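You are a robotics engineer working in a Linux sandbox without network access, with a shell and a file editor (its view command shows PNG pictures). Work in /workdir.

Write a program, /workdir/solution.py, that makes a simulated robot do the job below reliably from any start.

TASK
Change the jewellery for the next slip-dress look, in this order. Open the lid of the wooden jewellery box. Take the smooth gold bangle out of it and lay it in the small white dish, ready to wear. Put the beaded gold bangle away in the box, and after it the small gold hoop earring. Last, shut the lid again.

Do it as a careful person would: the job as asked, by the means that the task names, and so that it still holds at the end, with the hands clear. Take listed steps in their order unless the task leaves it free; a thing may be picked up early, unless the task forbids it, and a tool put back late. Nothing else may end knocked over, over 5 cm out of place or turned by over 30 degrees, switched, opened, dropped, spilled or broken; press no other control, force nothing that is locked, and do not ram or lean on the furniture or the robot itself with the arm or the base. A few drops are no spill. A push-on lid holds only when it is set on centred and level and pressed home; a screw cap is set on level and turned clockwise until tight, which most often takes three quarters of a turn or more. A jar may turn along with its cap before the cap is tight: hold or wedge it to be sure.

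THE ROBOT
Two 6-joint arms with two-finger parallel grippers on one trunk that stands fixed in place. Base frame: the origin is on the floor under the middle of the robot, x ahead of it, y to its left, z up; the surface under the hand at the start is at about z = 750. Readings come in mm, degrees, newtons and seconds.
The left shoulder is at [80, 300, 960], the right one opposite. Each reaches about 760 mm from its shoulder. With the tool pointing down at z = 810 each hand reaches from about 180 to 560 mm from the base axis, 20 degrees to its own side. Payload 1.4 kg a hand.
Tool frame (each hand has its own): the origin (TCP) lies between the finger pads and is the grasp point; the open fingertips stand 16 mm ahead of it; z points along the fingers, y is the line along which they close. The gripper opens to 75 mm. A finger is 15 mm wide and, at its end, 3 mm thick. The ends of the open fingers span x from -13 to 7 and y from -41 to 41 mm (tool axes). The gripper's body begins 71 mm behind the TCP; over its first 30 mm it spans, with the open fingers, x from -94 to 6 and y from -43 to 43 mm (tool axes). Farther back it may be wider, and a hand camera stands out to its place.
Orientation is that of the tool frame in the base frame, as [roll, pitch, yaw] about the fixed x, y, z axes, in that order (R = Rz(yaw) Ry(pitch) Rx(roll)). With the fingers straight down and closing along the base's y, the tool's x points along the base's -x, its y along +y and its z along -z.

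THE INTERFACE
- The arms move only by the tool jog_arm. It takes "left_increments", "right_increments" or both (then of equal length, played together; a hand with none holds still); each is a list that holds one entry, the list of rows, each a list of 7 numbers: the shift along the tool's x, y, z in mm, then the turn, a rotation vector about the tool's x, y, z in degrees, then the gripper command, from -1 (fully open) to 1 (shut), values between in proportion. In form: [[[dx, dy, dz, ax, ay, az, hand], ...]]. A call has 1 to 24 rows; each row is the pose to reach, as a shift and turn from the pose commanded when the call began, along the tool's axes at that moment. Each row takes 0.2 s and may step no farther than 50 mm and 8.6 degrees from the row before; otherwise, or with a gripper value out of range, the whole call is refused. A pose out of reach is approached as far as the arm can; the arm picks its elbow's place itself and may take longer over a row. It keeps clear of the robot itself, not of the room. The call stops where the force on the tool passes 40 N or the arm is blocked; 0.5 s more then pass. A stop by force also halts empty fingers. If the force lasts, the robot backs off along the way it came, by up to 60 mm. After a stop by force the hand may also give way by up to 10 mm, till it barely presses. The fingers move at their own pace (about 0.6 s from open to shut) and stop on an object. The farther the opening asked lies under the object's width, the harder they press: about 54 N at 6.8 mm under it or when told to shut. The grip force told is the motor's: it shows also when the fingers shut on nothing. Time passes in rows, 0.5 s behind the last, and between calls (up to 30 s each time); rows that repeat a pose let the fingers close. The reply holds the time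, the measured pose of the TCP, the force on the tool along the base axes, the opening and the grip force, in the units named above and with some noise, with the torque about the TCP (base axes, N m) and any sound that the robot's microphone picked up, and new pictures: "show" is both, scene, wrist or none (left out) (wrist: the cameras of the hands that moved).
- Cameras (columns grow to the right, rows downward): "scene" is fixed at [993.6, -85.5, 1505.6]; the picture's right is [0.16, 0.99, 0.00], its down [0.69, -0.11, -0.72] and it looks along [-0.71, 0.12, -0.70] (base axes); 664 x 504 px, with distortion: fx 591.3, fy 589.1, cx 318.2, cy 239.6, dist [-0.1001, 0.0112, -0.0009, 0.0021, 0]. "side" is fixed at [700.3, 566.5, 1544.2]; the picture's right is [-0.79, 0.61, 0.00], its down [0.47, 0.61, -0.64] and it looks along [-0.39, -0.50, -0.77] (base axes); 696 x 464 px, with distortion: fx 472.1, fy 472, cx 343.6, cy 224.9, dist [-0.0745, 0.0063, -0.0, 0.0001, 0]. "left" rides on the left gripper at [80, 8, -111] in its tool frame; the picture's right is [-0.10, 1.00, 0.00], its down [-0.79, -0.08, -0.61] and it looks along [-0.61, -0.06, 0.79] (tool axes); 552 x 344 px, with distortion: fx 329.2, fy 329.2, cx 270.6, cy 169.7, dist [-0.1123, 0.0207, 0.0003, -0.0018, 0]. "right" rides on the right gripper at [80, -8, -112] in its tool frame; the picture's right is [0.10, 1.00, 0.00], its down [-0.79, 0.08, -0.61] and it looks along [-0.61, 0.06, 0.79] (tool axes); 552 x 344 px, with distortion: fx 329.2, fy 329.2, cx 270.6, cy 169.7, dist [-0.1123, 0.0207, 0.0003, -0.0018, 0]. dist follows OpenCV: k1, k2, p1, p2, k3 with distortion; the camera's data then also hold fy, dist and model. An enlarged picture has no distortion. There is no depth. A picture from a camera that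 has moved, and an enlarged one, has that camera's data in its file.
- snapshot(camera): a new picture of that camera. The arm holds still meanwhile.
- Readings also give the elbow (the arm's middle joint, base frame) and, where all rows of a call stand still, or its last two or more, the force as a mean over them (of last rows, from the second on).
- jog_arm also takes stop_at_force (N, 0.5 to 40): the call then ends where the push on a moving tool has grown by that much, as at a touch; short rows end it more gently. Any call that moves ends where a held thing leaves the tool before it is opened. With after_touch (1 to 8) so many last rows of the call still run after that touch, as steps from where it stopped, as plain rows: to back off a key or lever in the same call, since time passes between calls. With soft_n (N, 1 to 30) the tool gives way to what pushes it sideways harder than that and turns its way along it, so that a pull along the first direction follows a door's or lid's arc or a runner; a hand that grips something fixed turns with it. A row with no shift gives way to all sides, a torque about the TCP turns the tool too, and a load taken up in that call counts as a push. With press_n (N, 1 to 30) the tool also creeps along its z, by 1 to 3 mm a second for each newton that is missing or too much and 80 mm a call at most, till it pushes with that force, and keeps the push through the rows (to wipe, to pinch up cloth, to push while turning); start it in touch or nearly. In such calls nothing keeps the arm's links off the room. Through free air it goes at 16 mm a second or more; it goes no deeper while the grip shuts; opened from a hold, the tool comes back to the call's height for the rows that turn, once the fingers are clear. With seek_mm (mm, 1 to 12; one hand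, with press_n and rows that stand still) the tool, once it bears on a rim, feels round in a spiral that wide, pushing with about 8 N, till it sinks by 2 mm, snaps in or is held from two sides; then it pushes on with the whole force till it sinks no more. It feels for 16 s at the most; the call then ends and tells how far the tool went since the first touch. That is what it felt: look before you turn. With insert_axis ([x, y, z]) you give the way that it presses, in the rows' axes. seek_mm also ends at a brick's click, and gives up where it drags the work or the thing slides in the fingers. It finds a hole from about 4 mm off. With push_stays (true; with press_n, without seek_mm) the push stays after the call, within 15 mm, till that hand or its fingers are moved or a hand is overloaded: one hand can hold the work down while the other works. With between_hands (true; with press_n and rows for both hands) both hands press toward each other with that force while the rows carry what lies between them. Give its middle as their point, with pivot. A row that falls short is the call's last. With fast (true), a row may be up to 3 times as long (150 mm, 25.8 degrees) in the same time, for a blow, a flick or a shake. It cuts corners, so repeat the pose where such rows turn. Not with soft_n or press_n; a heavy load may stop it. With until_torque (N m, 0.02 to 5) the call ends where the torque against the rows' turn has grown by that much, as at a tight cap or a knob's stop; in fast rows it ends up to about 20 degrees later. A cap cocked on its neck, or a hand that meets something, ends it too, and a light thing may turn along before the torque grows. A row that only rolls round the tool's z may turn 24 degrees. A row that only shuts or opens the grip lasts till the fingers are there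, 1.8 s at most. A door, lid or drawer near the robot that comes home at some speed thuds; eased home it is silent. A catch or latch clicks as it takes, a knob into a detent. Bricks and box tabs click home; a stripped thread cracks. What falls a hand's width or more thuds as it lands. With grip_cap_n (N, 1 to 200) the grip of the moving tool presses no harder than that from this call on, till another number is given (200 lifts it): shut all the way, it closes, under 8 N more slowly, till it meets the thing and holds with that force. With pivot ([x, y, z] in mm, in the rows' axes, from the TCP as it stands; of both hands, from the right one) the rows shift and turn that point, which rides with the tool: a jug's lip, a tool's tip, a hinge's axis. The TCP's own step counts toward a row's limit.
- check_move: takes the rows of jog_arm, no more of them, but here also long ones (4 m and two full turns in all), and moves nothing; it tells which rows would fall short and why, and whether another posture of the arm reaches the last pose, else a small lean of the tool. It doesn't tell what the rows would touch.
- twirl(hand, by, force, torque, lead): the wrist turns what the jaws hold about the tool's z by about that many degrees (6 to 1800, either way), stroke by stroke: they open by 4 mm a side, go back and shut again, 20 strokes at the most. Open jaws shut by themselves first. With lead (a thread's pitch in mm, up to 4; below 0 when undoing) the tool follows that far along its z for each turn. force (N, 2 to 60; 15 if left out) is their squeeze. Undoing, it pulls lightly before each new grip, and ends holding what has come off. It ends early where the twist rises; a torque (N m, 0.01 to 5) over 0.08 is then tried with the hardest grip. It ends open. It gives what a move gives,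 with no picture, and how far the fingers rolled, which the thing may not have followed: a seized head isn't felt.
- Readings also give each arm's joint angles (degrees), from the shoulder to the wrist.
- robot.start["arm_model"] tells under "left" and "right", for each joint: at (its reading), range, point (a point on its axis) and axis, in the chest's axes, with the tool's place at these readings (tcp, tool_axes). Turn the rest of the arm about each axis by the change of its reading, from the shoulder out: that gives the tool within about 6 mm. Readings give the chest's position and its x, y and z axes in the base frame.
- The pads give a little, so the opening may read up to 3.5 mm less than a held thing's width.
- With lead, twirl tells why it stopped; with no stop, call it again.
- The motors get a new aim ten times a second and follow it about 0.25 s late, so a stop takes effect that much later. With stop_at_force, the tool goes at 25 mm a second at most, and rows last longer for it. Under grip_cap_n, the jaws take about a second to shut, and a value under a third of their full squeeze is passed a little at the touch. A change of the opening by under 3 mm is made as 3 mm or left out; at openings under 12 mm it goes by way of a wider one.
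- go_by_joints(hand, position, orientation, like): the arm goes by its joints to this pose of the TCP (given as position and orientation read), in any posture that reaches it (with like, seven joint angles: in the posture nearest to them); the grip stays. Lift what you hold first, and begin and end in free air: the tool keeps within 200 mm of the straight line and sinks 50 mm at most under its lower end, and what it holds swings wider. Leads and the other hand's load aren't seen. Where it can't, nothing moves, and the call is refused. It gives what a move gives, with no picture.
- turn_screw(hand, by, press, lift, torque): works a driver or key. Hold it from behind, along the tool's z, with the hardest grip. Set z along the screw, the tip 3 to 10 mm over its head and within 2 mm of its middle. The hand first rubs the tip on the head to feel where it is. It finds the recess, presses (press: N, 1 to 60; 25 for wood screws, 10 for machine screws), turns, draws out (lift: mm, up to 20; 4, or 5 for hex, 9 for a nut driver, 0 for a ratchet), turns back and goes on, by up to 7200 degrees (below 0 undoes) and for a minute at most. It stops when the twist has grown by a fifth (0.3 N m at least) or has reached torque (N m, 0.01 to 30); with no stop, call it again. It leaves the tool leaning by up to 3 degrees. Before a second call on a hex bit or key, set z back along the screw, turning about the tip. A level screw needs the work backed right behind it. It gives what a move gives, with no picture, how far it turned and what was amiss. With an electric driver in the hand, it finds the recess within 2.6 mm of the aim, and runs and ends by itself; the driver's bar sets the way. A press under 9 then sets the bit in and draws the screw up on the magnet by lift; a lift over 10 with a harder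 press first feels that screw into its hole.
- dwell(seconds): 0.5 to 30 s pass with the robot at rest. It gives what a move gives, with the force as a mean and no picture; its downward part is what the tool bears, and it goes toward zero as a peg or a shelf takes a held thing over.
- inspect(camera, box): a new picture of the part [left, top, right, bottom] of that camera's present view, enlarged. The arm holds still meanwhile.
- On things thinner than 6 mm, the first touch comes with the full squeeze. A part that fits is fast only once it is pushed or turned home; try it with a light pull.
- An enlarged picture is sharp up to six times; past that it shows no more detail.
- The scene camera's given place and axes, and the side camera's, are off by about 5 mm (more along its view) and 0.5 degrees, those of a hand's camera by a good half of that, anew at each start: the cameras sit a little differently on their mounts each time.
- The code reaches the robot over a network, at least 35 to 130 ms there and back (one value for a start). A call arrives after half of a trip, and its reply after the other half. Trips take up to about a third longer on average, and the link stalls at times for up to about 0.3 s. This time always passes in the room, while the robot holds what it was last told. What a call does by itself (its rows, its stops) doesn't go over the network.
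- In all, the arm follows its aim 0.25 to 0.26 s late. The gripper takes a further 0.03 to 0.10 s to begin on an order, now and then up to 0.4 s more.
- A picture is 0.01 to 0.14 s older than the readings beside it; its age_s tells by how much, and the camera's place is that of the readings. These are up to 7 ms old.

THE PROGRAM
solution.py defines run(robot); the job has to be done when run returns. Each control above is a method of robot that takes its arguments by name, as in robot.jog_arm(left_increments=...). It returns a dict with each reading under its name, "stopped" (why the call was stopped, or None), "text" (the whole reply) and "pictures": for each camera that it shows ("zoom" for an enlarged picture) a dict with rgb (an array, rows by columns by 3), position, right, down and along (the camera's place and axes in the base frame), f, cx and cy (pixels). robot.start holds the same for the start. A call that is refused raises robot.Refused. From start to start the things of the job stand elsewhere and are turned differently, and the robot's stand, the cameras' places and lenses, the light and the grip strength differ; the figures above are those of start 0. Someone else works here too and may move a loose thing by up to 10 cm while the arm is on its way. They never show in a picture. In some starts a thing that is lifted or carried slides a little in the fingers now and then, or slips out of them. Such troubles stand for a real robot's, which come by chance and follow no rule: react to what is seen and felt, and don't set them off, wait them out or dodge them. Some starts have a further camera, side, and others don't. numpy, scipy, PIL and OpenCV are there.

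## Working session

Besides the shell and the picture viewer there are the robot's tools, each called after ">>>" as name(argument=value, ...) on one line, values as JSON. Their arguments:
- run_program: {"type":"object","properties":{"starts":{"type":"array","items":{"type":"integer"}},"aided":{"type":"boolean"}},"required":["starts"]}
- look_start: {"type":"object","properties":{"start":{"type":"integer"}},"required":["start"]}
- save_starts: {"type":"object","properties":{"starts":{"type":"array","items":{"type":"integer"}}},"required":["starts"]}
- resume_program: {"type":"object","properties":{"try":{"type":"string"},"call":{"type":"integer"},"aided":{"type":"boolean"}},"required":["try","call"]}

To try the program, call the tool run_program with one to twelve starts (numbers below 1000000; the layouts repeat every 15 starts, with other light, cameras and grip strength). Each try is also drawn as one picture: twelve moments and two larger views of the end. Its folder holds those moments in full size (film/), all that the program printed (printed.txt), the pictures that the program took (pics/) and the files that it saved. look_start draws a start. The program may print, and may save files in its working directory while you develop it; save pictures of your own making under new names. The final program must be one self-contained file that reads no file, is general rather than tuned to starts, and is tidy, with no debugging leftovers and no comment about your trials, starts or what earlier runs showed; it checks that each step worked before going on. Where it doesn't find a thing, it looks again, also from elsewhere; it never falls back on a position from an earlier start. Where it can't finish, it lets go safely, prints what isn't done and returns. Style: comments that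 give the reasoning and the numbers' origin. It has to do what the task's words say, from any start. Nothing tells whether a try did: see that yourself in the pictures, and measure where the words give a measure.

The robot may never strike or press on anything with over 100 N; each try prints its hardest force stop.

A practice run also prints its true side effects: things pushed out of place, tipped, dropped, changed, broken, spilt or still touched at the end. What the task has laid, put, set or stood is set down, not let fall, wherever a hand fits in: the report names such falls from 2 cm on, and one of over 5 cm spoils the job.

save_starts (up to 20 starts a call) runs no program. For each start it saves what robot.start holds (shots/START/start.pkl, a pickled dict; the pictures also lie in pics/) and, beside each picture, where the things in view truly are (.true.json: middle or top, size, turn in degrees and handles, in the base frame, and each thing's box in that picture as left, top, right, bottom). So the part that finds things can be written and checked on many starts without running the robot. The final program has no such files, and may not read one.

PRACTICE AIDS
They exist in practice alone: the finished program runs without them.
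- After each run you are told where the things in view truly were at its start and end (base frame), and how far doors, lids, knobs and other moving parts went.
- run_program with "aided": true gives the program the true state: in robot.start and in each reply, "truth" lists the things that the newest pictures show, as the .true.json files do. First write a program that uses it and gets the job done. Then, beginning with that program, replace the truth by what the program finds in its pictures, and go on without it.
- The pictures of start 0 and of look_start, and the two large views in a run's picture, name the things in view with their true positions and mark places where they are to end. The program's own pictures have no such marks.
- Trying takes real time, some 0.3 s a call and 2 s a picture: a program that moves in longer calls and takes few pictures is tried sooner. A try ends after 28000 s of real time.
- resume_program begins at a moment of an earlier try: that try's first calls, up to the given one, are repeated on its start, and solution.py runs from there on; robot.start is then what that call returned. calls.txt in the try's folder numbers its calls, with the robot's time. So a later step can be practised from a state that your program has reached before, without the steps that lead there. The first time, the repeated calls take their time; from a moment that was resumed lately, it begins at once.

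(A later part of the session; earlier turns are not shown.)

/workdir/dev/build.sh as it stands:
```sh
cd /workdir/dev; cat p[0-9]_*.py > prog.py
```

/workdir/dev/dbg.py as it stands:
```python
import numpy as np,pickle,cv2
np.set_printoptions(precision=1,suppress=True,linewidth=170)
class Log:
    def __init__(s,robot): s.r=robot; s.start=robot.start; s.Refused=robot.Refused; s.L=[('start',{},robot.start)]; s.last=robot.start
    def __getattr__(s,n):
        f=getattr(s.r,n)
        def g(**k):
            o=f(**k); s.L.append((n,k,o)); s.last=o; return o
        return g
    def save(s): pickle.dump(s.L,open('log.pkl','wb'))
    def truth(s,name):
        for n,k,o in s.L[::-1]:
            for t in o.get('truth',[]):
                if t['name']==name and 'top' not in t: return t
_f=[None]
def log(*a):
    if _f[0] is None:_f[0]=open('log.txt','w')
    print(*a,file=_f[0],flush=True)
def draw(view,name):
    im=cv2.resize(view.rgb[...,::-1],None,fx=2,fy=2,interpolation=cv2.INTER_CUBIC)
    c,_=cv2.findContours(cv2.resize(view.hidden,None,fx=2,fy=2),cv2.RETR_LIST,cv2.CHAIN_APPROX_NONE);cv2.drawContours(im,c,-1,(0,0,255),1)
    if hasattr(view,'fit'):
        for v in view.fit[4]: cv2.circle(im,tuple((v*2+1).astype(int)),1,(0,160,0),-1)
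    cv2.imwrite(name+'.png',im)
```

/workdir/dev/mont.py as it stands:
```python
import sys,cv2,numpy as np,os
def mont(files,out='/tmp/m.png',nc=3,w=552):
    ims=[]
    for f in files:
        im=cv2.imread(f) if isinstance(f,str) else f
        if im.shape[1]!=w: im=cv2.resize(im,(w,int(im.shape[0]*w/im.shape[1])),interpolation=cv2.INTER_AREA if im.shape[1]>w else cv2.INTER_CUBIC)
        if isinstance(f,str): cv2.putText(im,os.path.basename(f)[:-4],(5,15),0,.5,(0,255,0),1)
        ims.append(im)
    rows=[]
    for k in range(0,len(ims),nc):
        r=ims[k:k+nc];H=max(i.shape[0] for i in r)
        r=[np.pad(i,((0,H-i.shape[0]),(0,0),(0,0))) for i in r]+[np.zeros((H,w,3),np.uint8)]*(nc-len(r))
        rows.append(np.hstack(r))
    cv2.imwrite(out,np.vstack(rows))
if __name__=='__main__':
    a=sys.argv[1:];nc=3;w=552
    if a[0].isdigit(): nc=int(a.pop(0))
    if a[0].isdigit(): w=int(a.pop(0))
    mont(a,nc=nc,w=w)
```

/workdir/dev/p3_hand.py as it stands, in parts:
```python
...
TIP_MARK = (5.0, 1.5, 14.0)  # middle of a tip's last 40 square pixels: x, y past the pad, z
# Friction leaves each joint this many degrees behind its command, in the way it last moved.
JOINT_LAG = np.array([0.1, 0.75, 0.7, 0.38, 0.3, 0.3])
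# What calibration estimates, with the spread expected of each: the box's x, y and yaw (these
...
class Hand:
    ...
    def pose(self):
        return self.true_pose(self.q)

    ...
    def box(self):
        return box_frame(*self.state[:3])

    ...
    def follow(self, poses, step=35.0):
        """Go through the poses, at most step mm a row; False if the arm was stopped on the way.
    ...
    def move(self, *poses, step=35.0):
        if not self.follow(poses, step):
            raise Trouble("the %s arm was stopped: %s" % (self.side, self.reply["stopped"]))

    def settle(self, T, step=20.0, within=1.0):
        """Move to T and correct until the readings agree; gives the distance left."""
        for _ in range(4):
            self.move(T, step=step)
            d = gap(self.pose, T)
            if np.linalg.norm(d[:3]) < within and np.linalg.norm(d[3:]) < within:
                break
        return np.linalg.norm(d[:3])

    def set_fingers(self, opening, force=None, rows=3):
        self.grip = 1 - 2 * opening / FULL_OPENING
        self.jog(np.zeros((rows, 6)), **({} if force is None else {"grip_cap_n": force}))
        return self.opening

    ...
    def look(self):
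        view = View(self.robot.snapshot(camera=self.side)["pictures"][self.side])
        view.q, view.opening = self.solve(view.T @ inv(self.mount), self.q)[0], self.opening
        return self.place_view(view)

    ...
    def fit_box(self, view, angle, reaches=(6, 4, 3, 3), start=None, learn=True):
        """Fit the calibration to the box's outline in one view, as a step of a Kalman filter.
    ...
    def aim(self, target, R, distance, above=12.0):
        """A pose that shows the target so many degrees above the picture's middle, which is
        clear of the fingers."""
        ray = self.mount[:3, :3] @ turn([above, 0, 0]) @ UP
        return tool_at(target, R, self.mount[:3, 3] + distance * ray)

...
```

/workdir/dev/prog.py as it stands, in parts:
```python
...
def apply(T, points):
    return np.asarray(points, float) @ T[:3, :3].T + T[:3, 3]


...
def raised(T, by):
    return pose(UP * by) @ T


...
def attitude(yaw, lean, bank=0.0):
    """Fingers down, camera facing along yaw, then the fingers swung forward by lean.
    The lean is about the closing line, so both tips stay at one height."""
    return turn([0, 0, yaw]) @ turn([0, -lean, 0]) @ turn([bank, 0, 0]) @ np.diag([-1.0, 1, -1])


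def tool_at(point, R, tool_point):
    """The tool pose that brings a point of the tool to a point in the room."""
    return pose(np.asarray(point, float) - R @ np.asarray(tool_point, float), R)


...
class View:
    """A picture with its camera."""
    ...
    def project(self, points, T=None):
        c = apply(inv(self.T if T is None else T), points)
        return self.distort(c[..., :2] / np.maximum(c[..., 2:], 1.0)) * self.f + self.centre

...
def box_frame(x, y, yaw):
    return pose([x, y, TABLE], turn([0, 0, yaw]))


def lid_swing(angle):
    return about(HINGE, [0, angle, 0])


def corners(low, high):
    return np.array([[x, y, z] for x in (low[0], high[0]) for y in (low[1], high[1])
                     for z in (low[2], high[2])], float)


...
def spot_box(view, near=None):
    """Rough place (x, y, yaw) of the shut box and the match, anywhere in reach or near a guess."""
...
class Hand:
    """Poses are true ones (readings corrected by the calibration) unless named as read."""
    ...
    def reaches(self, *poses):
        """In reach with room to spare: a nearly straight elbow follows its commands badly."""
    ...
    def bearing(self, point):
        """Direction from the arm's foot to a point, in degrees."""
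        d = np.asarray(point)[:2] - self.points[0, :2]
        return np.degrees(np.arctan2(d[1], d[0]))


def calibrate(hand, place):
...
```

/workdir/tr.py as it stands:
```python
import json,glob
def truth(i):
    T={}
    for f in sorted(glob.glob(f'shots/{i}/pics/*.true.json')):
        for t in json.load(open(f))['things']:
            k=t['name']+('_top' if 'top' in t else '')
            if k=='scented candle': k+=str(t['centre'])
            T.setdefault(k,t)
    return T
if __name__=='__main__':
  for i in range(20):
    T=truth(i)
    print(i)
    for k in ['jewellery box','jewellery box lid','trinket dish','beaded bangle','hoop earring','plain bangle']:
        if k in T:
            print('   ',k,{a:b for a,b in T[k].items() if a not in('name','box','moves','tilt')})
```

View /tmp/m.png

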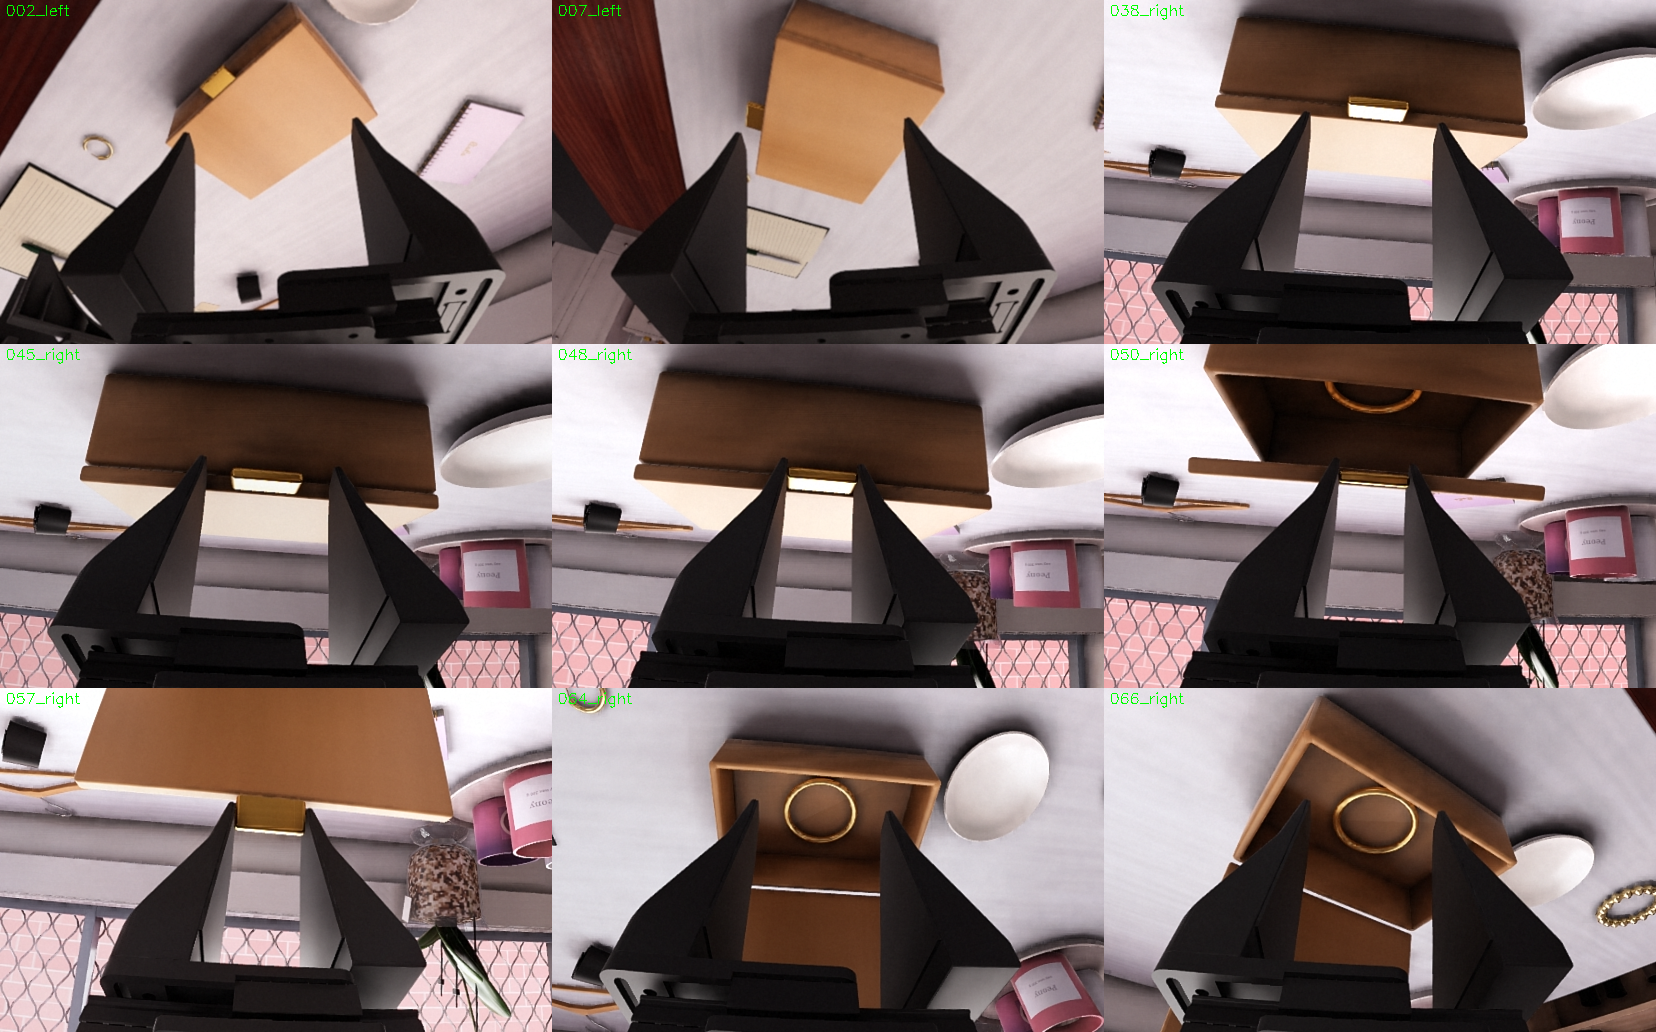

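```bash
cd /workdir && cat > /tmp/reach.py <<'E'
import sys,pickle; sys.path.insert(0,'/workdir/dev'); sys.path.insert(0,'/workdir')
from prog import *
from tr import truth
class R: pass
r=R(); r.start=pickle.load(open('shots/0/start.pkl','rb'))
h=Hand(r,'left'); print(h.points[0],h.limits.T)
print('left: min lean for yaw=bearing / yaw = bearing/2 / yaw=0, tip at z 757 and +80')
for y in range(500,-260,-50):
    row=[]
    for x in range(280,700,50):
        s=''
        for f in (1,.5,0):
            p=np.array([x,y,757.]);ok=[l for l in range(-10,56,5) if h.reaches(*[raised(tool_at(p,attitude(f*h.bearing(p),l),[2,0,16]),z) for z in(0,80)])]
            s+=('%d'%ok[0] if ok else '-')+'/'
        row.append(s[:-1].ljust(10))
    print(str(y).rjust(5),*row)
for i in range(15):
    T=truth(i);print(i,*[T[k]['centre'][:2] if k in T else None for k in ['jewellery box','trinket dish','beaded bangle','hoop earring','notebook cover']],T['hoop earring']['yaw'] if 'hoop earring' in T else None)
E
python3 /tmp/reach.py
```

```text
[ 60.  299.9 919.1] [[-148.  -88.    2.  -88.    2. -118.]
 [ 173.  118.  175.   88.  178.  118.]]
left: min lean for yaw=bearing / yaw = bearing/2 / yaw=0, tip at z 757 and +80
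  500 -10/-10/-10 -10/-10/-10 -10/-10/-10 -5/-5/-10  0/0/0      10/10/10   20/20/20   30/30/35   40/40/45  
  450 -10/-10/-10 -10/-10/-10 -10/-10/-10 -10/-10/-10 0/0/0      10/5/5     20/20/20   30/30/30   40/40/40  
  400 -10/-10/-10 -10/-10/-10 -10/-10/-10 -10/-10/-10 -5/-5/-5   5/5/5      15/15/15   25/25/25   35/35/35  
  350 -10/-10/-10 -10/-10/-10 -10/-10/-10 -10/-10/-10 -5/-5/-5   5/5/5      15/15/15   25/25/25   35/35/35  
  300 -10/-10/-10 -10/-10/-10 -10/-10/-10 -10/-10/-10 -5/-5/-5   5/5/5      15/15/15   25/25/25   35/35/35  
  250 -10/-10/-10 -10/-10/-10 -10/-10/-10 -10/-10/-10 -5/-5/-5   5/5/5      15/15/15   25/25/25   35/35/35  
  200 -10/-10/-10 -10/-10/-10 -10/-10/-10 -10/-10/-10 -5/-5/-5   5/5/5      15/15/15   25/25/25   35/35/35  
  150 -10/-10/-10 -10/-10/-10 -10/-10/-10 -10/-10/-10 0/0/0      10/5/5     20/20/20   30/30/30   40/40/40  
  100 -10/-10/-10 -10/-10/-10 -10/-10/-10 -5/-5/-10  0/0/0      10/10/10   20/20/20   30/30/35   40/40/45  
   50 -10/-10/-10 -10/-10/-10 -10/-10/-10 0/0/-5     5/5/5      15/15/15   25/25/25   35/35/40   45/45/50  
    0 -10/-10/-10 -10/-10/-10 -5/-5/-5   5/5/0      15/15/15   20/20/25   30/30/35   40/40/45   50/50/55  
  -50 -5/-10/-10 0/-5/-10   5/5/0      10/10/10   20/20/20   30/30/30   35/40/40   45/45/50   55/-/-    
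 -100 0/0/-10    5/5/0      10/10/10   20/20/20   25/25/30   35/35/40   45/45/50   55/55/-    -/-/-     
 -150 10/10/5    15/15/15   20/20/25   25/30/35   35/35/45   40/45/55   50/55/-    -/-/-      -/-/-     
 -200 20/20/30   25/25/40   30/30/45   35/40/55   40/45/-    50/55/-    -/-/-      -/-/-      -/-/-     
 -250 30/30/-    35/35/-    40/45/-    45/50/-    50/55/-    -/-/-      -/-/-      -/-/-      -/-/-     
0 [480.0, -60.0] [350.0, 90.0] [414.0, 343.0] [511.0, -277.0] [440.0, -423.0] -162.0
1 [480.0, -60.0] [393.0, 125.0] [519.0, 329.0] [446.0, -227.0] [440.0, -423.0] 173.0
2 [430.0, -110.0] [329.0, 82.0] [343.0, 245.0] [282.0, -322.0] [390.0, -473.0] 89.0
3 [480.0, -10.0] [439.0, 145.0] [410.0, 299.0] [387.0, -201.0] [440.0, -373.0] -95.0
4 [480.0, -60.0] [484.0, 102.0] [451.0, 235.0] [375.0, -238.0] [440.0, -423.0] -23.0
5 [480.0, -60.0] [536.0, 148.0] [388.0, 269.0] [494.0, -222.0] [440.0, -423.0] 108.0
6 [480.0, -60.0] [489.0, 116.0] [419.0, 256.0] [515.0, -261.0] [440.0, -423.0] 55.0
7 [480.0, -60.0] [522.0, 150.0] [445.0, 343.0] [589.0, -160.0] [440.0, -423.0] 29.0
8 [480.0, -10.0] [407.0, 155.0] [565.0, 342.0] [589.0, -186.0] [440.0, -373.0] 22.0
9 [480.0, -60.0] [396.0, 135.0] [446.0, 346.0] [499.0, -218.0] [440.0, -423.0] 155.0
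10 [480.0, -60.0] [472.0, 109.0] [412.0, 374.0] [357.0, -187.0] [440.0, -423.0] 148.0
11 [430.0, -10.0] [314.0, 191.0] [420.0, 398.0] [496.0, -159.0] [390.0, -373.0] 110.0
12 [480.0, -60.0] [406.0, 127.0] [553.0, 257.0] [498.0, -226.0] [440.0, -423.0] -21.0
13 [480.0, -60.0] [513.0, 130.0] [341.0, 330.0] [597.0, -218.0] [440.0, -423.0] -63.0
14 [430.0, -10.0] [372.0, 140.0] [415.0, 409.0] [319.0, -178.0] [390.0, -373.0] -118.0
```

```bash
cd /workdir && python3 - <<'E'
import re
s=open('dev/p3_hand.py').read()
s=s.replace('''# Friction leaves each joint this many degrees behind its command, in the way it last moved.
JOINT_LAG = np.array([0.1, 0.75, 0.7, 0.38, 0.3, 0.3])''','''# Friction leaves each joint behind its command, in the way it last moved. These degrees are two
# thirds of that lag: making up for all of it would overshoot.
JOINT_LAG = np.array([0.07, 0.5, 0.47, 0.25, 0.2, 0.2])''')
s=s.replace('''    def settle(self, T, step=20.0, within=1.0):
        """Move to T and correct until the readings agree; gives the distance left."""
        for _ in range(4):''','''    def settle(self, T, step=20.0, within=1.8):
        """Move to T and correct until the readings agree; gives the distance left."""
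        for _ in range(3):''')
open('dev/p3_hand.py','w').write(s)
E
sh dev/build.sh
cat > solution.py <<'E'
import sys; sys.path.insert(0,'/workdir/dev')
from prog import *
from dbg import *
def sv(o,name): cv2.imwrite(name+'.png',list(o['pictures'].values())[0]['rgb'][...,::-1])
def zoom(robot,cam,p,half,name):
    v=View(robot.start['pictures'][cam]);u=v.project(p)
    o=robot.inspect(camera=cam,box=[int(max(0,u[0]-half)),int(max(0,u[1]-half*.75)),int(min(v.width,u[0]+half)),int(min(v.height,u[1]+half*.75))]);sv(o,name)
def run(robot):
    robot=Log(robot)
    try:
        place,m=spot_box(View(robot.start['pictures']['scene']));log('scene',place,m)
        R=Hand(robot,'right');L=Hand(robot,'left')
        for h in (L,R):
            views,ok,out=calibrate(h,place);log(h.side,ok,h.mount_shift,np.array(out).T*100,'\n',h.state)
            if h is L: h.move(h.home)
        h=R;A=attitude(h.state[2],38)
        def grip(a): return tool_at(apply(h.box@lid_swing(a),[-72,0,54]),A,[1,0,11])
        h.set_fingers(55)
        pre=pose([-15,0,25])@grip(0)
        h.move(raised(pre,20),pre);log(h.settle(pre))
        v=h.look();log(h.fit_box(v,0),h.state)
        log(h.settle(grip(0),step=10))
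        log(h.set_fingers(0,10,8))
        h.follow([grip(a) for a in range(5,106,5)],step=14)
        h.set_fingers(55,200)
        h.move(pose([5,0,30])@h.pose,pose([-80,0,50])@h.pose);h.set_fingers(75)
        T=tool_at([430,-250,820],attitude(70,10),[0,0,16]);h.move(T)
        zoom(robot,'scene',T[:3,3]+[0,0,80],140,'hand_scene');zoom(robot,'side',T[:3,3]+[0,0,80],90,'hand_side')
        log(robot.truth('jewellery box lid')['now'])
        e=robot.truth('hoop earring');log(e)
        for i,(yaw,lean,d) in enumerate(((0,-15,200),(0,15,170))):
            h.move(h.aim(e['centre'],attitude(yaw,lean),d));v=h.look();u=v.project(e['centre']);log(u)
            sv(robot.inspect(camera='right',box=[int(u[0]-70),int(max(0,u[1]-50)),int(u[0]+70),int(u[1]+50)]),f'ear{i}')
        h.move(h.home)
        pickle.dump({h.side:{k:v for k,v in h.__dict__.items() if k not in('robot','reply')} for h in (L,R)},open('hands.pkl','wb'))
        h=L;e=robot.truth('beaded bangle')
        for i,(yaw,lean,d) in enumerate(((0,-15,220),(0,25,200))):
            h.move(h.aim(e['centre'],attitude(yaw,lean),d,5));v=h.look();u=v.project(e['centre']);log(u)
            sv(robot.inspect(camera='left',box=[int(u[0]-100),int(max(0,u[1]-75)),int(u[0]+100),int(u[1]+75)]),f'bead{i}')
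        h.move(h.home)
        pickle.dump({h.side:{k:v for k,v in h.__dict__.items() if k not in('robot','reply')} for h in (L,R)},open('hands.pkl','wb'))
    finally: robot.save()
E
```

```text
(no output)
```

>>> run_program(starts=[0], aided=true)

```text
start 0: the program ran to its end; ended at 71 s after 55 calls; force stops 0; side effects: none; picture: runs/009_start0/film.png
truly, at the start (base frame, mm): jewellery box lid middle [479.0, -60.0, 804.0], turned to -0.0 degrees (shut 0.0, open 105.0); trinket dish top [350.0, 90.0, 754.0], turned -174.0 degrees; beaded bangle middle [414.0, 343.0, 755.0], turned -42.0 degrees; hoop earring middle [511.0, -277.0, 752.0], turned -162.0 degrees; notebook cover middle [440.0, -423.0, 757.0], turned to 0.0 degrees (shut 178.0, open 0.0); green pen middle [463.0, -514.0, 763.0], turned -1.0 degrees; trinket dish middle [350.0, 90.0, 759.0], turned -174.0 degrees; ribbon marker middle [305.0, -496.0, 733.0]; jewellery box middle [480.0, -60.0, 775.0], turned 0.0 degrees; open notebook middle [440.0, -575.0, 755.0], turned 0.0 degrees; scented candle middle [718.0, 297.0, 806.0], turned -40.0 degrees; soft leather tie belt middle [757.0, -362.0, 768.0], its own corners [[744.0, -378.0, 779.0], [769.0, -347.0, 776.0], [762.0, -343.0, 754.0], [737.0, -373.0, 754.0]], 8% lying open; scented candle middle [762.0, 392.0, 806.0], turned 0.0 degrees; round tray middle [775.0, 338.0, 757.0], turned 0.0 degrees; spiral notepad middle [713.0, 84.0, 754.0], turned -55.0 degrees; scented candle middle [815.0, 318.0, 800.0], turned -75.0 degrees
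truly, at the end (base frame, mm): jewellery box lid middle [557.0, -60.0, 859.0], turned to 103.8 degrees (shut 0.0, open 105.0); plain bangle middle [479.0, -60.0, 759.0], turned 0.0 degrees; trinket dish top [350.0, 90.0, 754.0], turned -174.0 degrees; beaded bangle middle [414.0, 343.0, 755.0], turned -42.0 degrees; jewellery box top [479.0, -60.0, 756.0], turned 0.0 degrees; hoop earring middle [511.0, -277.0, 752.0], turned -162.0 degrees; notebook cover middle [440.0, -423.0, 757.0], turned to 0.0 degrees (shut 178.0, open 0.0); green pen middle [463.0, -514.0, 763.0], turned -1.0 degrees; trinket dish middle [350.0, 90.0, 759.0], turned -174.0 degrees; ribbon marker middle [305.0, -496.0, 733.0]; jewellery box middle [479.0, -60.0, 775.0], turned 0.0 degrees; open notebook middle [440.0, -575.0, 755.0], turned 0.0 degrees; scented candle middle [718.0, 297.0, 806.0], turned -40.0 degrees; scented candle middle [762.0, 392.0, 806.0], turned 0.0 degrees; soft leather tie belt middle [757.0, -362.0, 768.0], its own corners [[744.0, -378.0, 779.0], [769.0, -347.0, 776.0], [762.0, -343.0, 754.0], [737.0, -373.0, 754.0]], 8% lying open; round tray middle [775.0, 338.0, 757.0], turned 0.0 degrees
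truly, parts that move: jewellery box lid turns from 0 (shut) to 105 (open) degrees: -0 at the start, -0 to 103.8 on the way, 103.8 at the end; notebook cover turns from 178 (shut) to 0 (open) degrees: 0 at the start, 0 to 0 on the way, 0 at the end
```

```bash
cd /workdir/runs/009_start0 && cat log.txt; tail -5 calls.txt | cut -c1-150; python3 ../../dev/mont.py 3 560 hand_scene.png hand_side.png ear0.png ear1.png bead0.png bead1.png
```

```text
scene [478.8 -62.2  -0. ] 1.8855757106659816
left True [-1.9 -0.8  3.7] [[173.  158.  157.5 112.3 173.  134.6]
 [ 88.7  80.4  90.5  63.6  91.3  58.2]] 
 [475.9 -64.3   0.1  -0.2   0.6   1.   -0.5  -2.5  -0.1   0.6  -0.3  -0.2   0.3   0. ]
right True [-0.4 -2.   0.5] [[165.8 149.9 156.8 141.9 175.8 137.1]
 [ 93.4  92.1  92.4  96.4  91.1 100. ]] 
 [488.1 -62.3  -0.4  -0.6   0.2  -1.2   1.2   3.1  -0.6  -0.5  -0.3   0.2   0.1   0.1]
6.203950329014363
0.7553956834532374 [487.6 -62.3  -0.4  -0.8   0.6  -1.5   1.1   3.    0.1  -0.5  -0.2   0.2   0.1   0.1]
1.331760268559105
29.9
103.8
{'name': 'hoop earring', 'centre': [511.0, -277.0, 752.0], 'size': [35.0, 38.0, 6.0], 'yaw': -162.0, 'tilt': 0, 'foot_top_z': [749.0, 755.0]}
[281.3  53.8]
[279.4 120.4]
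[277.3 139.4]
[269.6 150. ]
51 66.8 s inspect
52 69.0 s jog_arm
53 69.2 s snapshot
54 69.2 s inspect
55 70.8 s jog_arm
```

View /tmp/m.png

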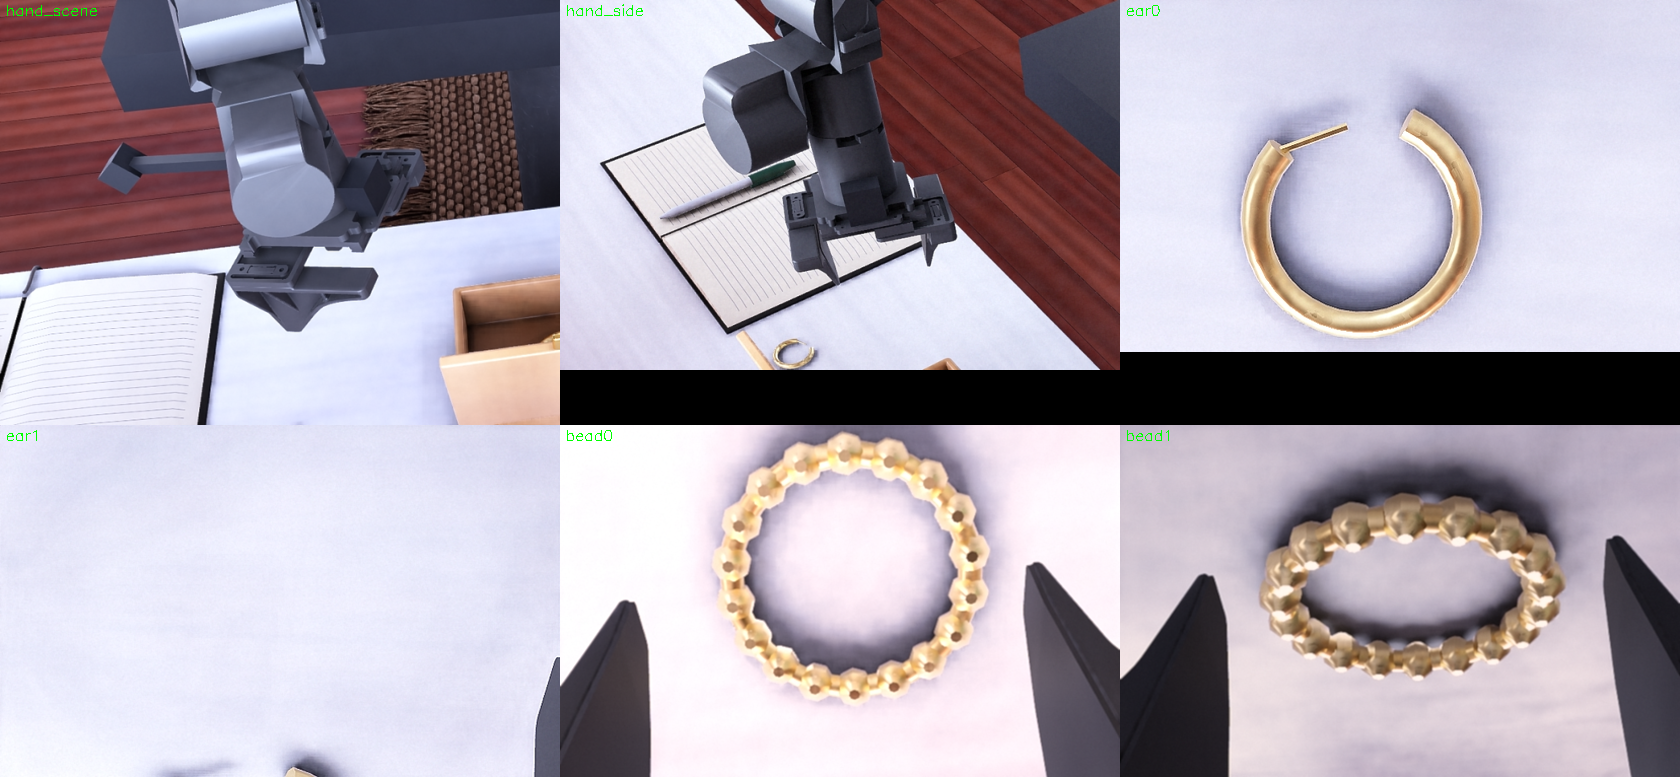

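```bash
cd /workdir/runs/009_start0 && cat > /tmp/a.py <<'E'
import sys,pickle; sys.path.insert(0,'/workdir/dev')
from prog import *
from mont import mont
np.set_printoptions(precision=1,suppress=True,linewidth=170)
L=pickle.load(open('log.pkl','rb'));ims=[]
for i,(n,k,o) in enumerate(L):
    if i>=41 and n!='inspect':
        s='right' if i<49 else 'left'
        print(i,n,o.get(s+'_position'),o.get(s+'_orientation'),o.get(s+'_joint angles'),o.get('stopped'))
        if n=='snapshot':
            v=View(o['pictures'][k['camera']]);im=v.rgb[...,::-1].copy()
            for t in o['truth']:
                if t['name'] in('hoop earring','beaded bangle'): print('   ',t['centre'],v.project(t['centre']),t.get('box'));cv2.circle(im,tuple(v.project(t['centre']).astype(int)),3,(0,0,255),-1)
            ims.append(im)
    elif n=='inspect': print(i,k,{a:b for a,b in o['pictures']['zoom'].items() if a!='rgb'},o['pictures']['zoom']['rgb'].shape)
mont(ims,nc=2)
E
python3 /tmp/a.py
```

```text
40 {'camera': 'scene', 'box': [0, 174, 268, 384]} {'position': array([ 993.6,  -85.5, 1505.6]), 'right': array([0.2, 1. , 0. ]), 'down': array([ 0.7, -0.1, -0.7]), 'along': array([-0.7,  0.1, -0.7]), 'f': 1361.8, 'cx': 771.8, 'cy': 156.4, 'age_s': 0.094} (504, 664, 3)
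41 {'camera': 'side', 'box': [122, 49, 302, 184]} {'position': array([ 700.3,  566.5, 1544.2]), 'right': array([-0.8,  0.6,  0. ]), 'down': array([ 0.5,  0.6, -0.6]), 'along': array([-0.4, -0.5, -0.8]), 'f': 1550.4, 'cx': 790.4, 'cy': 594.1, 'age_s': 0.106} (460, 696, 3)
42 jog_arm [532.0, -276.0, 802.1] [177.8, -2.9, -176.5] [2.3, 77.3, 0.0, 21.6, 84.1, 87.8, -1.2] None
43 snapshot None None None None
    [414.0, 343.0, 755.0] [1220.    74.1] None
    [511.0, -277.0, 752.0] [271.4  70.9] None
44 {'camera': 'right', 'box': [211, 3, 351, 103]} {'position': array([ 458.3, -292.8,  917.1]), 'right': array([-0.2,  1. ,  0. ]), 'down': array([0.8, 0.1, 0.6]), 'along': array([ 0.6,  0.1, -0.8]), 'f': 1075.8, 'cx': 239.5, 'cy': 565.7, 'age_s': 0.09} (347, 552, 3)
45 jog_arm [494.3, -277.5, 786.5] [179.2, 12.6, -177.5] [2.6, 44.0, 0.0, 88.0, 35.4, 89.2, 0.1] None
46 snapshot None None None None
    [414.0, 343.0, 755.0] [1347.2  140. ] None
    [511.0, -277.0, 752.0] [267.6 135.8] None
47 {'camera': 'right', 'box': [209, 70, 349, 170]} {'position': array([ 391., -292.,  879.]), 'right': array([-0.1,  1. , -0. ]), 'down': array([0.6, 0.1, 0.8]), 'along': array([ 0.8,  0.1, -0.6]), 'f': 1121.1, 'cx': 246.1, 'cy': 345.5, 'age_s': 0.086} (347, 552, 3)
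48 jog_arm [396.2, -298.1, 913.2] [177.9, -2.0, -176.9] [-0.2, 27.2, 0.0, 86.4, 68.5, 88.0, -3.3] None
49 jog_arm [404.6, 343.1, 830.8] [179.5, -14.1, -177.4] [-6.1, 46.6, 0.0, 77.7, 69.8, 91.3, -3.4] None
50 snapshot None None None None
    [414.0, 343.0, 755.0] [274.3 129.1] None
    [511.0, -277.0, 752.0] [-376.4  261.1] None
51 {'camera': 'left', 'box': [177, 64, 377, 214]} {'position': array([353.1, 347. , 959. ]), 'right': array([ 0.1,  1. , -0. ]), 'down': array([ 0.9, -0. ,  0.4]), 'along': array([ 0.4, -0. , -0.9]), 'f': 744.0, 'cx': 260.2, 'cy': 244.9, 'age_s': 0.091} (347, 552, 3)
52 jog_arm [368.5, 348.0, 792.7] [-179.1, 25.2, -177.5] [-10.1, 13.5, 0.0, 138.2, 3.3, 85.9, -6.9] None
53 snapshot None None None None
    [414.0, 343.0, 755.0] [265.7 140.4] None
    [511.0, -277.0, 752.0] [-317.6  220.2] None
54 {'camera': 'left', 'box': [169, 75, 369, 225]} {'position': array([247.3, 351.6, 860.1]), 'right': array([0.1, 1. , 0. ]), 'down': array([ 0.5, -0. ,  0.9]), 'along': array([ 0.9, -0. , -0.5]), 'f': 746.7, 'cx': 279.2, 'cy': 219.3, 'age_s': 0.09} (347, 552, 3)
55 jog_arm [404.2, 301.5, 916.1] [-179.3, 2.1, -177.5] [-0.7, 24.7, 0.0, 88.6, 64.6, 89.3, 1.7] None
```

View /tmp/m.png

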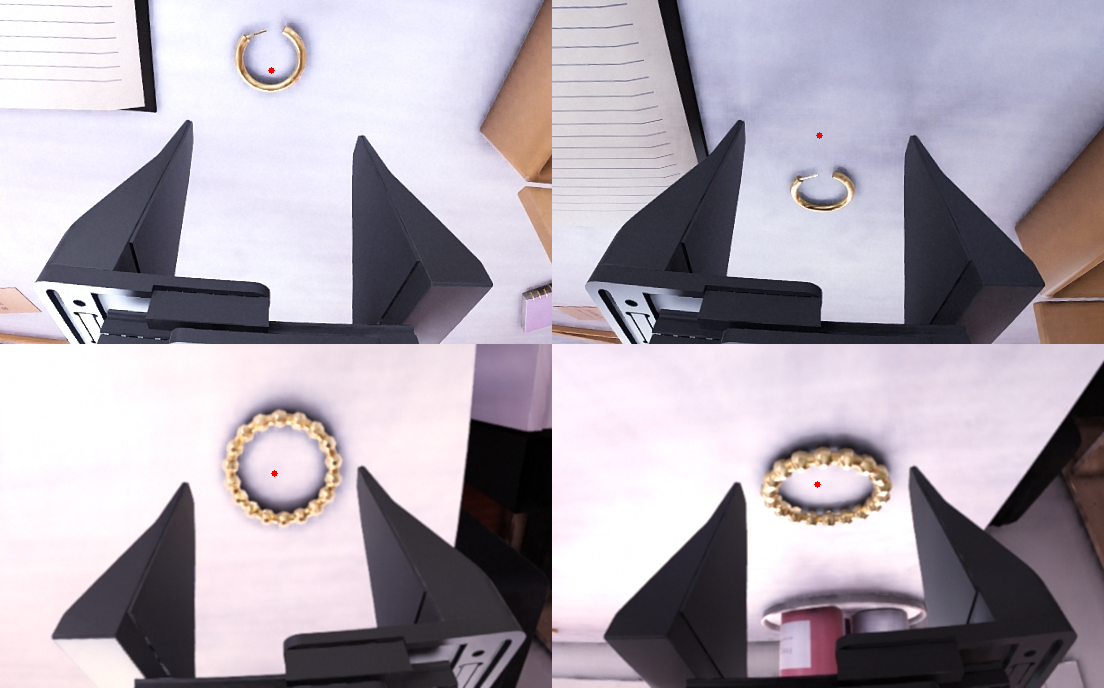

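```bash
cd /workdir/runs/009_start0 && cat > /tmp/a.py <<'E'
import sys,pickle; sys.path.insert(0,'/workdir/dev')
from prog import *
from mont import mont
np.set_printoptions(precision=1,suppress=True,linewidth=170)
L=pickle.load(open('log.pkl','rb'));ims=[]
for i in (43,46):
    n,k,o=L[i]
    v=View(o['pictures'][k['camera']]);im=v.rgb[...,::-1].copy();print(v.T[:3,3],o['pictures'][k['camera']]['age_s'],o.get('time'))
    for p in list(apply(box_frame(479,-60,0),corners((-60,-85,0),(60,85,50))))+[[547,-345,754]]:
        cv2.circle(im,tuple(v.project(p).astype(int)),3,(0,0,255),-1)
    ims.append(im)
for i in (42,45): print(L[i][2]['text']); print(np.array(L[i][1]['right_increments'][0]))
ims.append(L[47][2]['pictures']['zoom']['rgb'][...,::-1].copy())
mont(ims,nc=3)
E
python3 /tmp/a.py; sed -n 40,50p calls.txt
```

```text
[ 458.5 -293.   917.4] 0.09 None
[ 390.4 -292.   878.4] 0.096 None
time: 61.6
left_position: [409.5, 300.5, 917.7]
left_orientation: [-179.1, 2.4, -177.8]
left_contact_force: [-2.8, 0.0, -0.3]
left_wrist_torque: [-0.01, -0.02, 0.03]
left_opening: 75.1
left_finger_force: 0.0
left_joint angles: [-0.6, 25.6, 0.0, 86.9, 65.1, 89.2, 1.6]
left_elbow: [193.9, 301.1, 1198.0]
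right_position: [532.0, -276.0, 802.1]
right_orientation: [177.8, -2.9, -176.5]
right_contact_force: [4.1, 0.5, -0.5]
right_wrist_torque: [0.05, 0.03, 0.03]
right_opening: 74.8
right_finger_force: 0.0
right_joint angles: [2.3, 77.3, 0.0, 21.6, 84.1, 87.8, -1.2]
right_elbow: [337.0, -289.0, 1018.1]
right joints allow a turn about the tool's z of: [120.0, -120.0]
chest position: [0.0, -0.1, 960.0]
chest axes: [[1.0, 0.0, 0.0], [0.0, 1.0, 0.0], [0.0, 0.0, 1.0]]
[[  -2.4  -12.6   -2.2    0.6    1.4    5.7   -1. ]
 [  -2.1  -20.2   -1.1    0.2    3.    11.1   -1. ]
 [  -1.8  -27.8    0.1   -0.1    4.6   16.6   -1. ]
 [  -1.6  -35.3    1.2   -0.4    6.2   22.    -1. ]
 [  -1.3  -42.8    2.3   -0.8    7.8   27.5   -1. ]
 [  -1.   -50.2    3.4   -1.1    9.4   32.9   -1. ]
 [  -0.7  -57.6    4.5   -1.5   11.    38.4   -1. ]
 [  -0.5  -64.9    5.6   -1.8   12.6   43.8   -1. ]
 [  -0.2  -72.1    6.7   -2.2   14.2   49.3   -1. ]
 [  -2.7  -88.1   11.3   -0.9   14.    54.6   -1. ]
 [  -1.   -91.6   12.5    0.4   13.5   59.8   -1. ]
 [  -2.8 -108.6   21.4    3.6   10.1   64.9   -1. ]
 [  -1.5 -114.6   25.8    4.7    8.9   70.2   -1. ]
 [  -1.5 -114.6   25.8    4.7    8.9   70.2   -1. ]]
time: 63.2
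left_position: [409.1, 300.5, 917.8]
left_orientation: [-179.1, 2.3, -177.8]
left_contact_force: [-3.0, 0.1, -0.7]
left_wrist_torque: [0.04, -0.02, -0.01]
left_opening: 75.1
left_finger_force: 0.1
left_joint angles: [-0.6, 25.6, 0.0, 86.9, 65.2, 89.2, 1.6]
left_elbow: [193.9, 301.1, 1198.0]
right_position: [494.3, -277.5, 786.5]
right_orientation: [179.2, 12.6, -177.5]
right_contact_force: [-3.5, -1.9, -1.1]
right_wrist_torque: [0.02, -0.1, 0.04]
right_opening: 74.8
right_finger_force: 0.0
right_joint angles: [2.6, 44.0, 0.0, 88.0, 35.4, 89.2, 0.1]
right_elbow: [262.9, -291.0, 1150.2]
right joints allow a turn about the tool's z of: [120.0, -120.0]
chest position: [0.0, -0.1, 960.0]
chest axes: [[1.0, 0.0, 0.0], [0.0, 1.0, 0.0], [0.0, 0.0, 1.0]]
[[ 11.3   1.6   0.6   0.5  -5.4  -0.   -1. ]
 [ 21.7   2.8   5.8   1.  -10.8  -0.   -1. ]
 [ 32.1   3.6  11.1   1.4 -16.1   0.   -1. ]
 [ 32.1   3.6  11.1   1.4 -16.1   0.   -1. ]]
40 58.0 s inspect
41 58.1 s inspect
42 61.6 s jog_arm
43 61.7 s snapshot
44 61.8 s inspect
45 63.2 s jog_arm
46 63.3 s snapshot
47 63.4 s inspect
48 65.2 s jog_arm
49 66.6 s jog_arm
50 66.7 s snapshot
```

View /tmp/m.png

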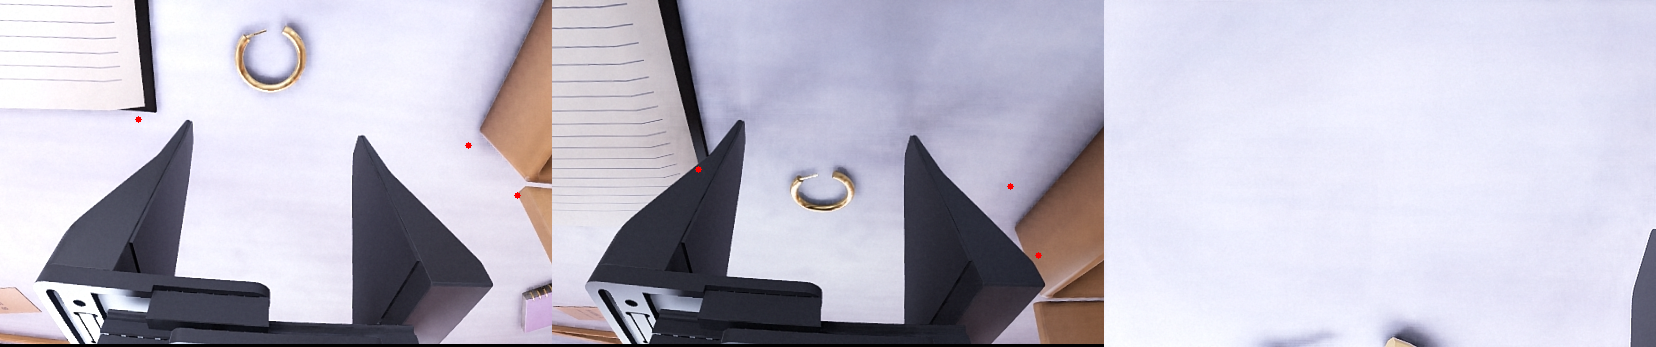

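```bash
cd /workdir && cat > solution.py <<'E'
import sys; sys.path.insert(0,'/workdir/dev')
from prog import *
from dbg import *
def sv(o,name): cv2.imwrite(name+'.png',list(o['pictures'].values())[0]['rgb'][...,::-1])
def run(robot):
    L=pickle.load(open('/workdir/runs/009_start0/log.pkl','rb'))
    robot=Log(robot)
    def rep(o): log(o['time'],o['right_position'],o['right_orientation'],o['right_joint angles'],o['right_contact_force'])
    try:
        rep(robot.jog_arm(**L[45][1]))
        sv(robot.snapshot(camera='right'),'a0')
        sv(robot.inspect(camera='scene',box=[40,270,260,440]),'s0')
        rep(robot.dwell(seconds=2))
        sv(robot.snapshot(camera='right'),'a1')
        rep(robot.jog_arm(right_increments=[[[0,0,-10,0,0,0,-1],[0,0,-20,0,0,0,-1]]]))
        sv(robot.snapshot(camera='right'),'a2')
        rep(robot.jog_arm(right_increments=[[[0,0,10,0,0,0,-1],[0,0,20,0,0,0,-1]]]))
        sv(robot.snapshot(camera='right'),'a3')
        sv(robot.inspect(camera='scene',box=[40,270,260,440]),'s3')
    finally: robot.save()
E
```

```text
(no output)
```

>>> resume_program(try="009_start0", call=44, aided=true)

```text
start 0: the program ran to its end; ended at 68 s after 10 calls; force stops 0; side effects: none; picture: runs/010_start0/film.png
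truly, at the start (base frame, mm): jewellery box lid middle [479.0, -60.0, 804.0], turned to -0.0 degrees (shut 0.0, open 105.0); trinket dish top [350.0, 90.0, 754.0], turned -174.0 degrees; beaded bangle middle [414.0, 343.0, 755.0], turned -42.0 degrees; hoop earring middle [511.0, -277.0, 752.0], turned -162.0 degrees; notebook cover middle [440.0, -423.0, 757.0], turned to 0.0 degrees (shut 178.0, open 0.0); green pen middle [463.0, -514.0, 763.0], turned -1.0 degrees; trinket dish middle [350.0, 90.0, 759.0], turned -174.0 degrees; ribbon marker middle [305.0, -496.0, 733.0]; jewellery box middle [480.0, -60.0, 775.0], turned 0.0 degrees; open notebook middle [440.0, -575.0, 755.0], turned 0.0 degrees; scented candle middle [718.0, 297.0, 806.0], turned -40.0 degrees; soft leather tie belt middle [757.0, -362.0, 768.0], its own corners [[744.0, -378.0, 779.0], [769.0, -347.0, 776.0], [762.0, -343.0, 754.0], [737.0, -373.0, 754.0]], 8% lying open; scented candle middle [762.0, 392.0, 806.0], turned 0.0 degrees; round tray middle [775.0, 338.0, 757.0], turned 0.0 degrees; spiral notepad middle [713.0, 84.0, 754.0], turned -55.0 degrees; scented candle middle [815.0, 318.0, 800.0], turned -75.0 degrees
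truly, at the end (base frame, mm): jewellery box lid middle [557.0, -60.0, 859.0], turned to 103.8 degrees (shut 0.0, open 105.0); plain bangle middle [479.0, -60.0, 759.0], turned 0.0 degrees; trinket dish top [350.0, 90.0, 754.0], turned -174.0 degrees; beaded bangle middle [414.0, 343.0, 755.0], turned -42.0 degrees; hoop earring middle [511.0, -277.0, 752.0], turned -162.0 degrees; notebook cover middle [440.0, -423.0, 757.0], turned to 0.0 degrees (shut 178.0, open 0.0); jewellery box middle [479.0, -60.0, 775.0], turned 0.0 degrees; green pen middle [463.0, -514.0, 763.0], turned -1.0 degrees; trinket dish middle [350.0, 90.0, 759.0], turned -174.0 degrees; soft leather tie belt middle [757.0, -362.0, 768.0], its own corners [[744.0, -378.0, 779.0], [769.0, -347.0, 776.0], [762.0, -343.0, 754.0], [737.0, -373.0, 754.0]], 8% lying open; open notebook middle [440.0, -575.0, 755.0], turned 0.0 degrees; ribbon marker middle [305.0, -496.0, 733.0]; scented candle middle [718.0, 297.0, 806.0], turned -40.0 degrees; old swing tag middle [780.0, -530.0, 750.0], turned 15.0 degrees; scented candle middle [762.0, 392.0, 806.0], turned 0.0 degrees; round tray middle [775.0, 338.0, 757.0], turned 0.0 degrees
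truly, parts that move: jewellery box lid turns from 0 (shut) to 105 (open) degrees: -0 at the start, -0 to 103.8 on the way, 103.8 at the end; notebook cover turns from 178 (shut) to 0 (open) degrees: 0 at the start, 0 to 0 on the way, 0 at the end
```

```bash
cd /workdir/runs/010_start0 && cat log.txt; python3 ../../dev/mont.py 3 552 a0.png a1.png s0.png a2.png a3.png s3.png
```

```text
63.2 [493.5, -277.6, 786.9] [179.2, 12.3, -177.5] [2.7, 44.0, 0.0, 87.9, 35.8, 89.2, 0.2] [-7.5, -0.4, -0.7]
66.0 [495.7, -277.3, 789.4] [179.2, 12.5, -177.5] [2.7, 44.0, 0.0, 87.3, 36.2, 89.2, 0.2] [-4.3, -1.7, 0.0]
67.1 [490.4, -277.4, 803.5] [179.2, 11.8, -177.5] [2.7, 42.0, 0.0, 87.2, 38.9, 89.2, 0.2] [1.3, -0.6, -1.6]
68.2 [495.2, -277.4, 793.4] [179.2, 12.5, -177.5] [2.7, 43.5, 0.0, 87.1, 36.9, 89.2, 0.2] [-3.4, 0.4, -0.2]
```

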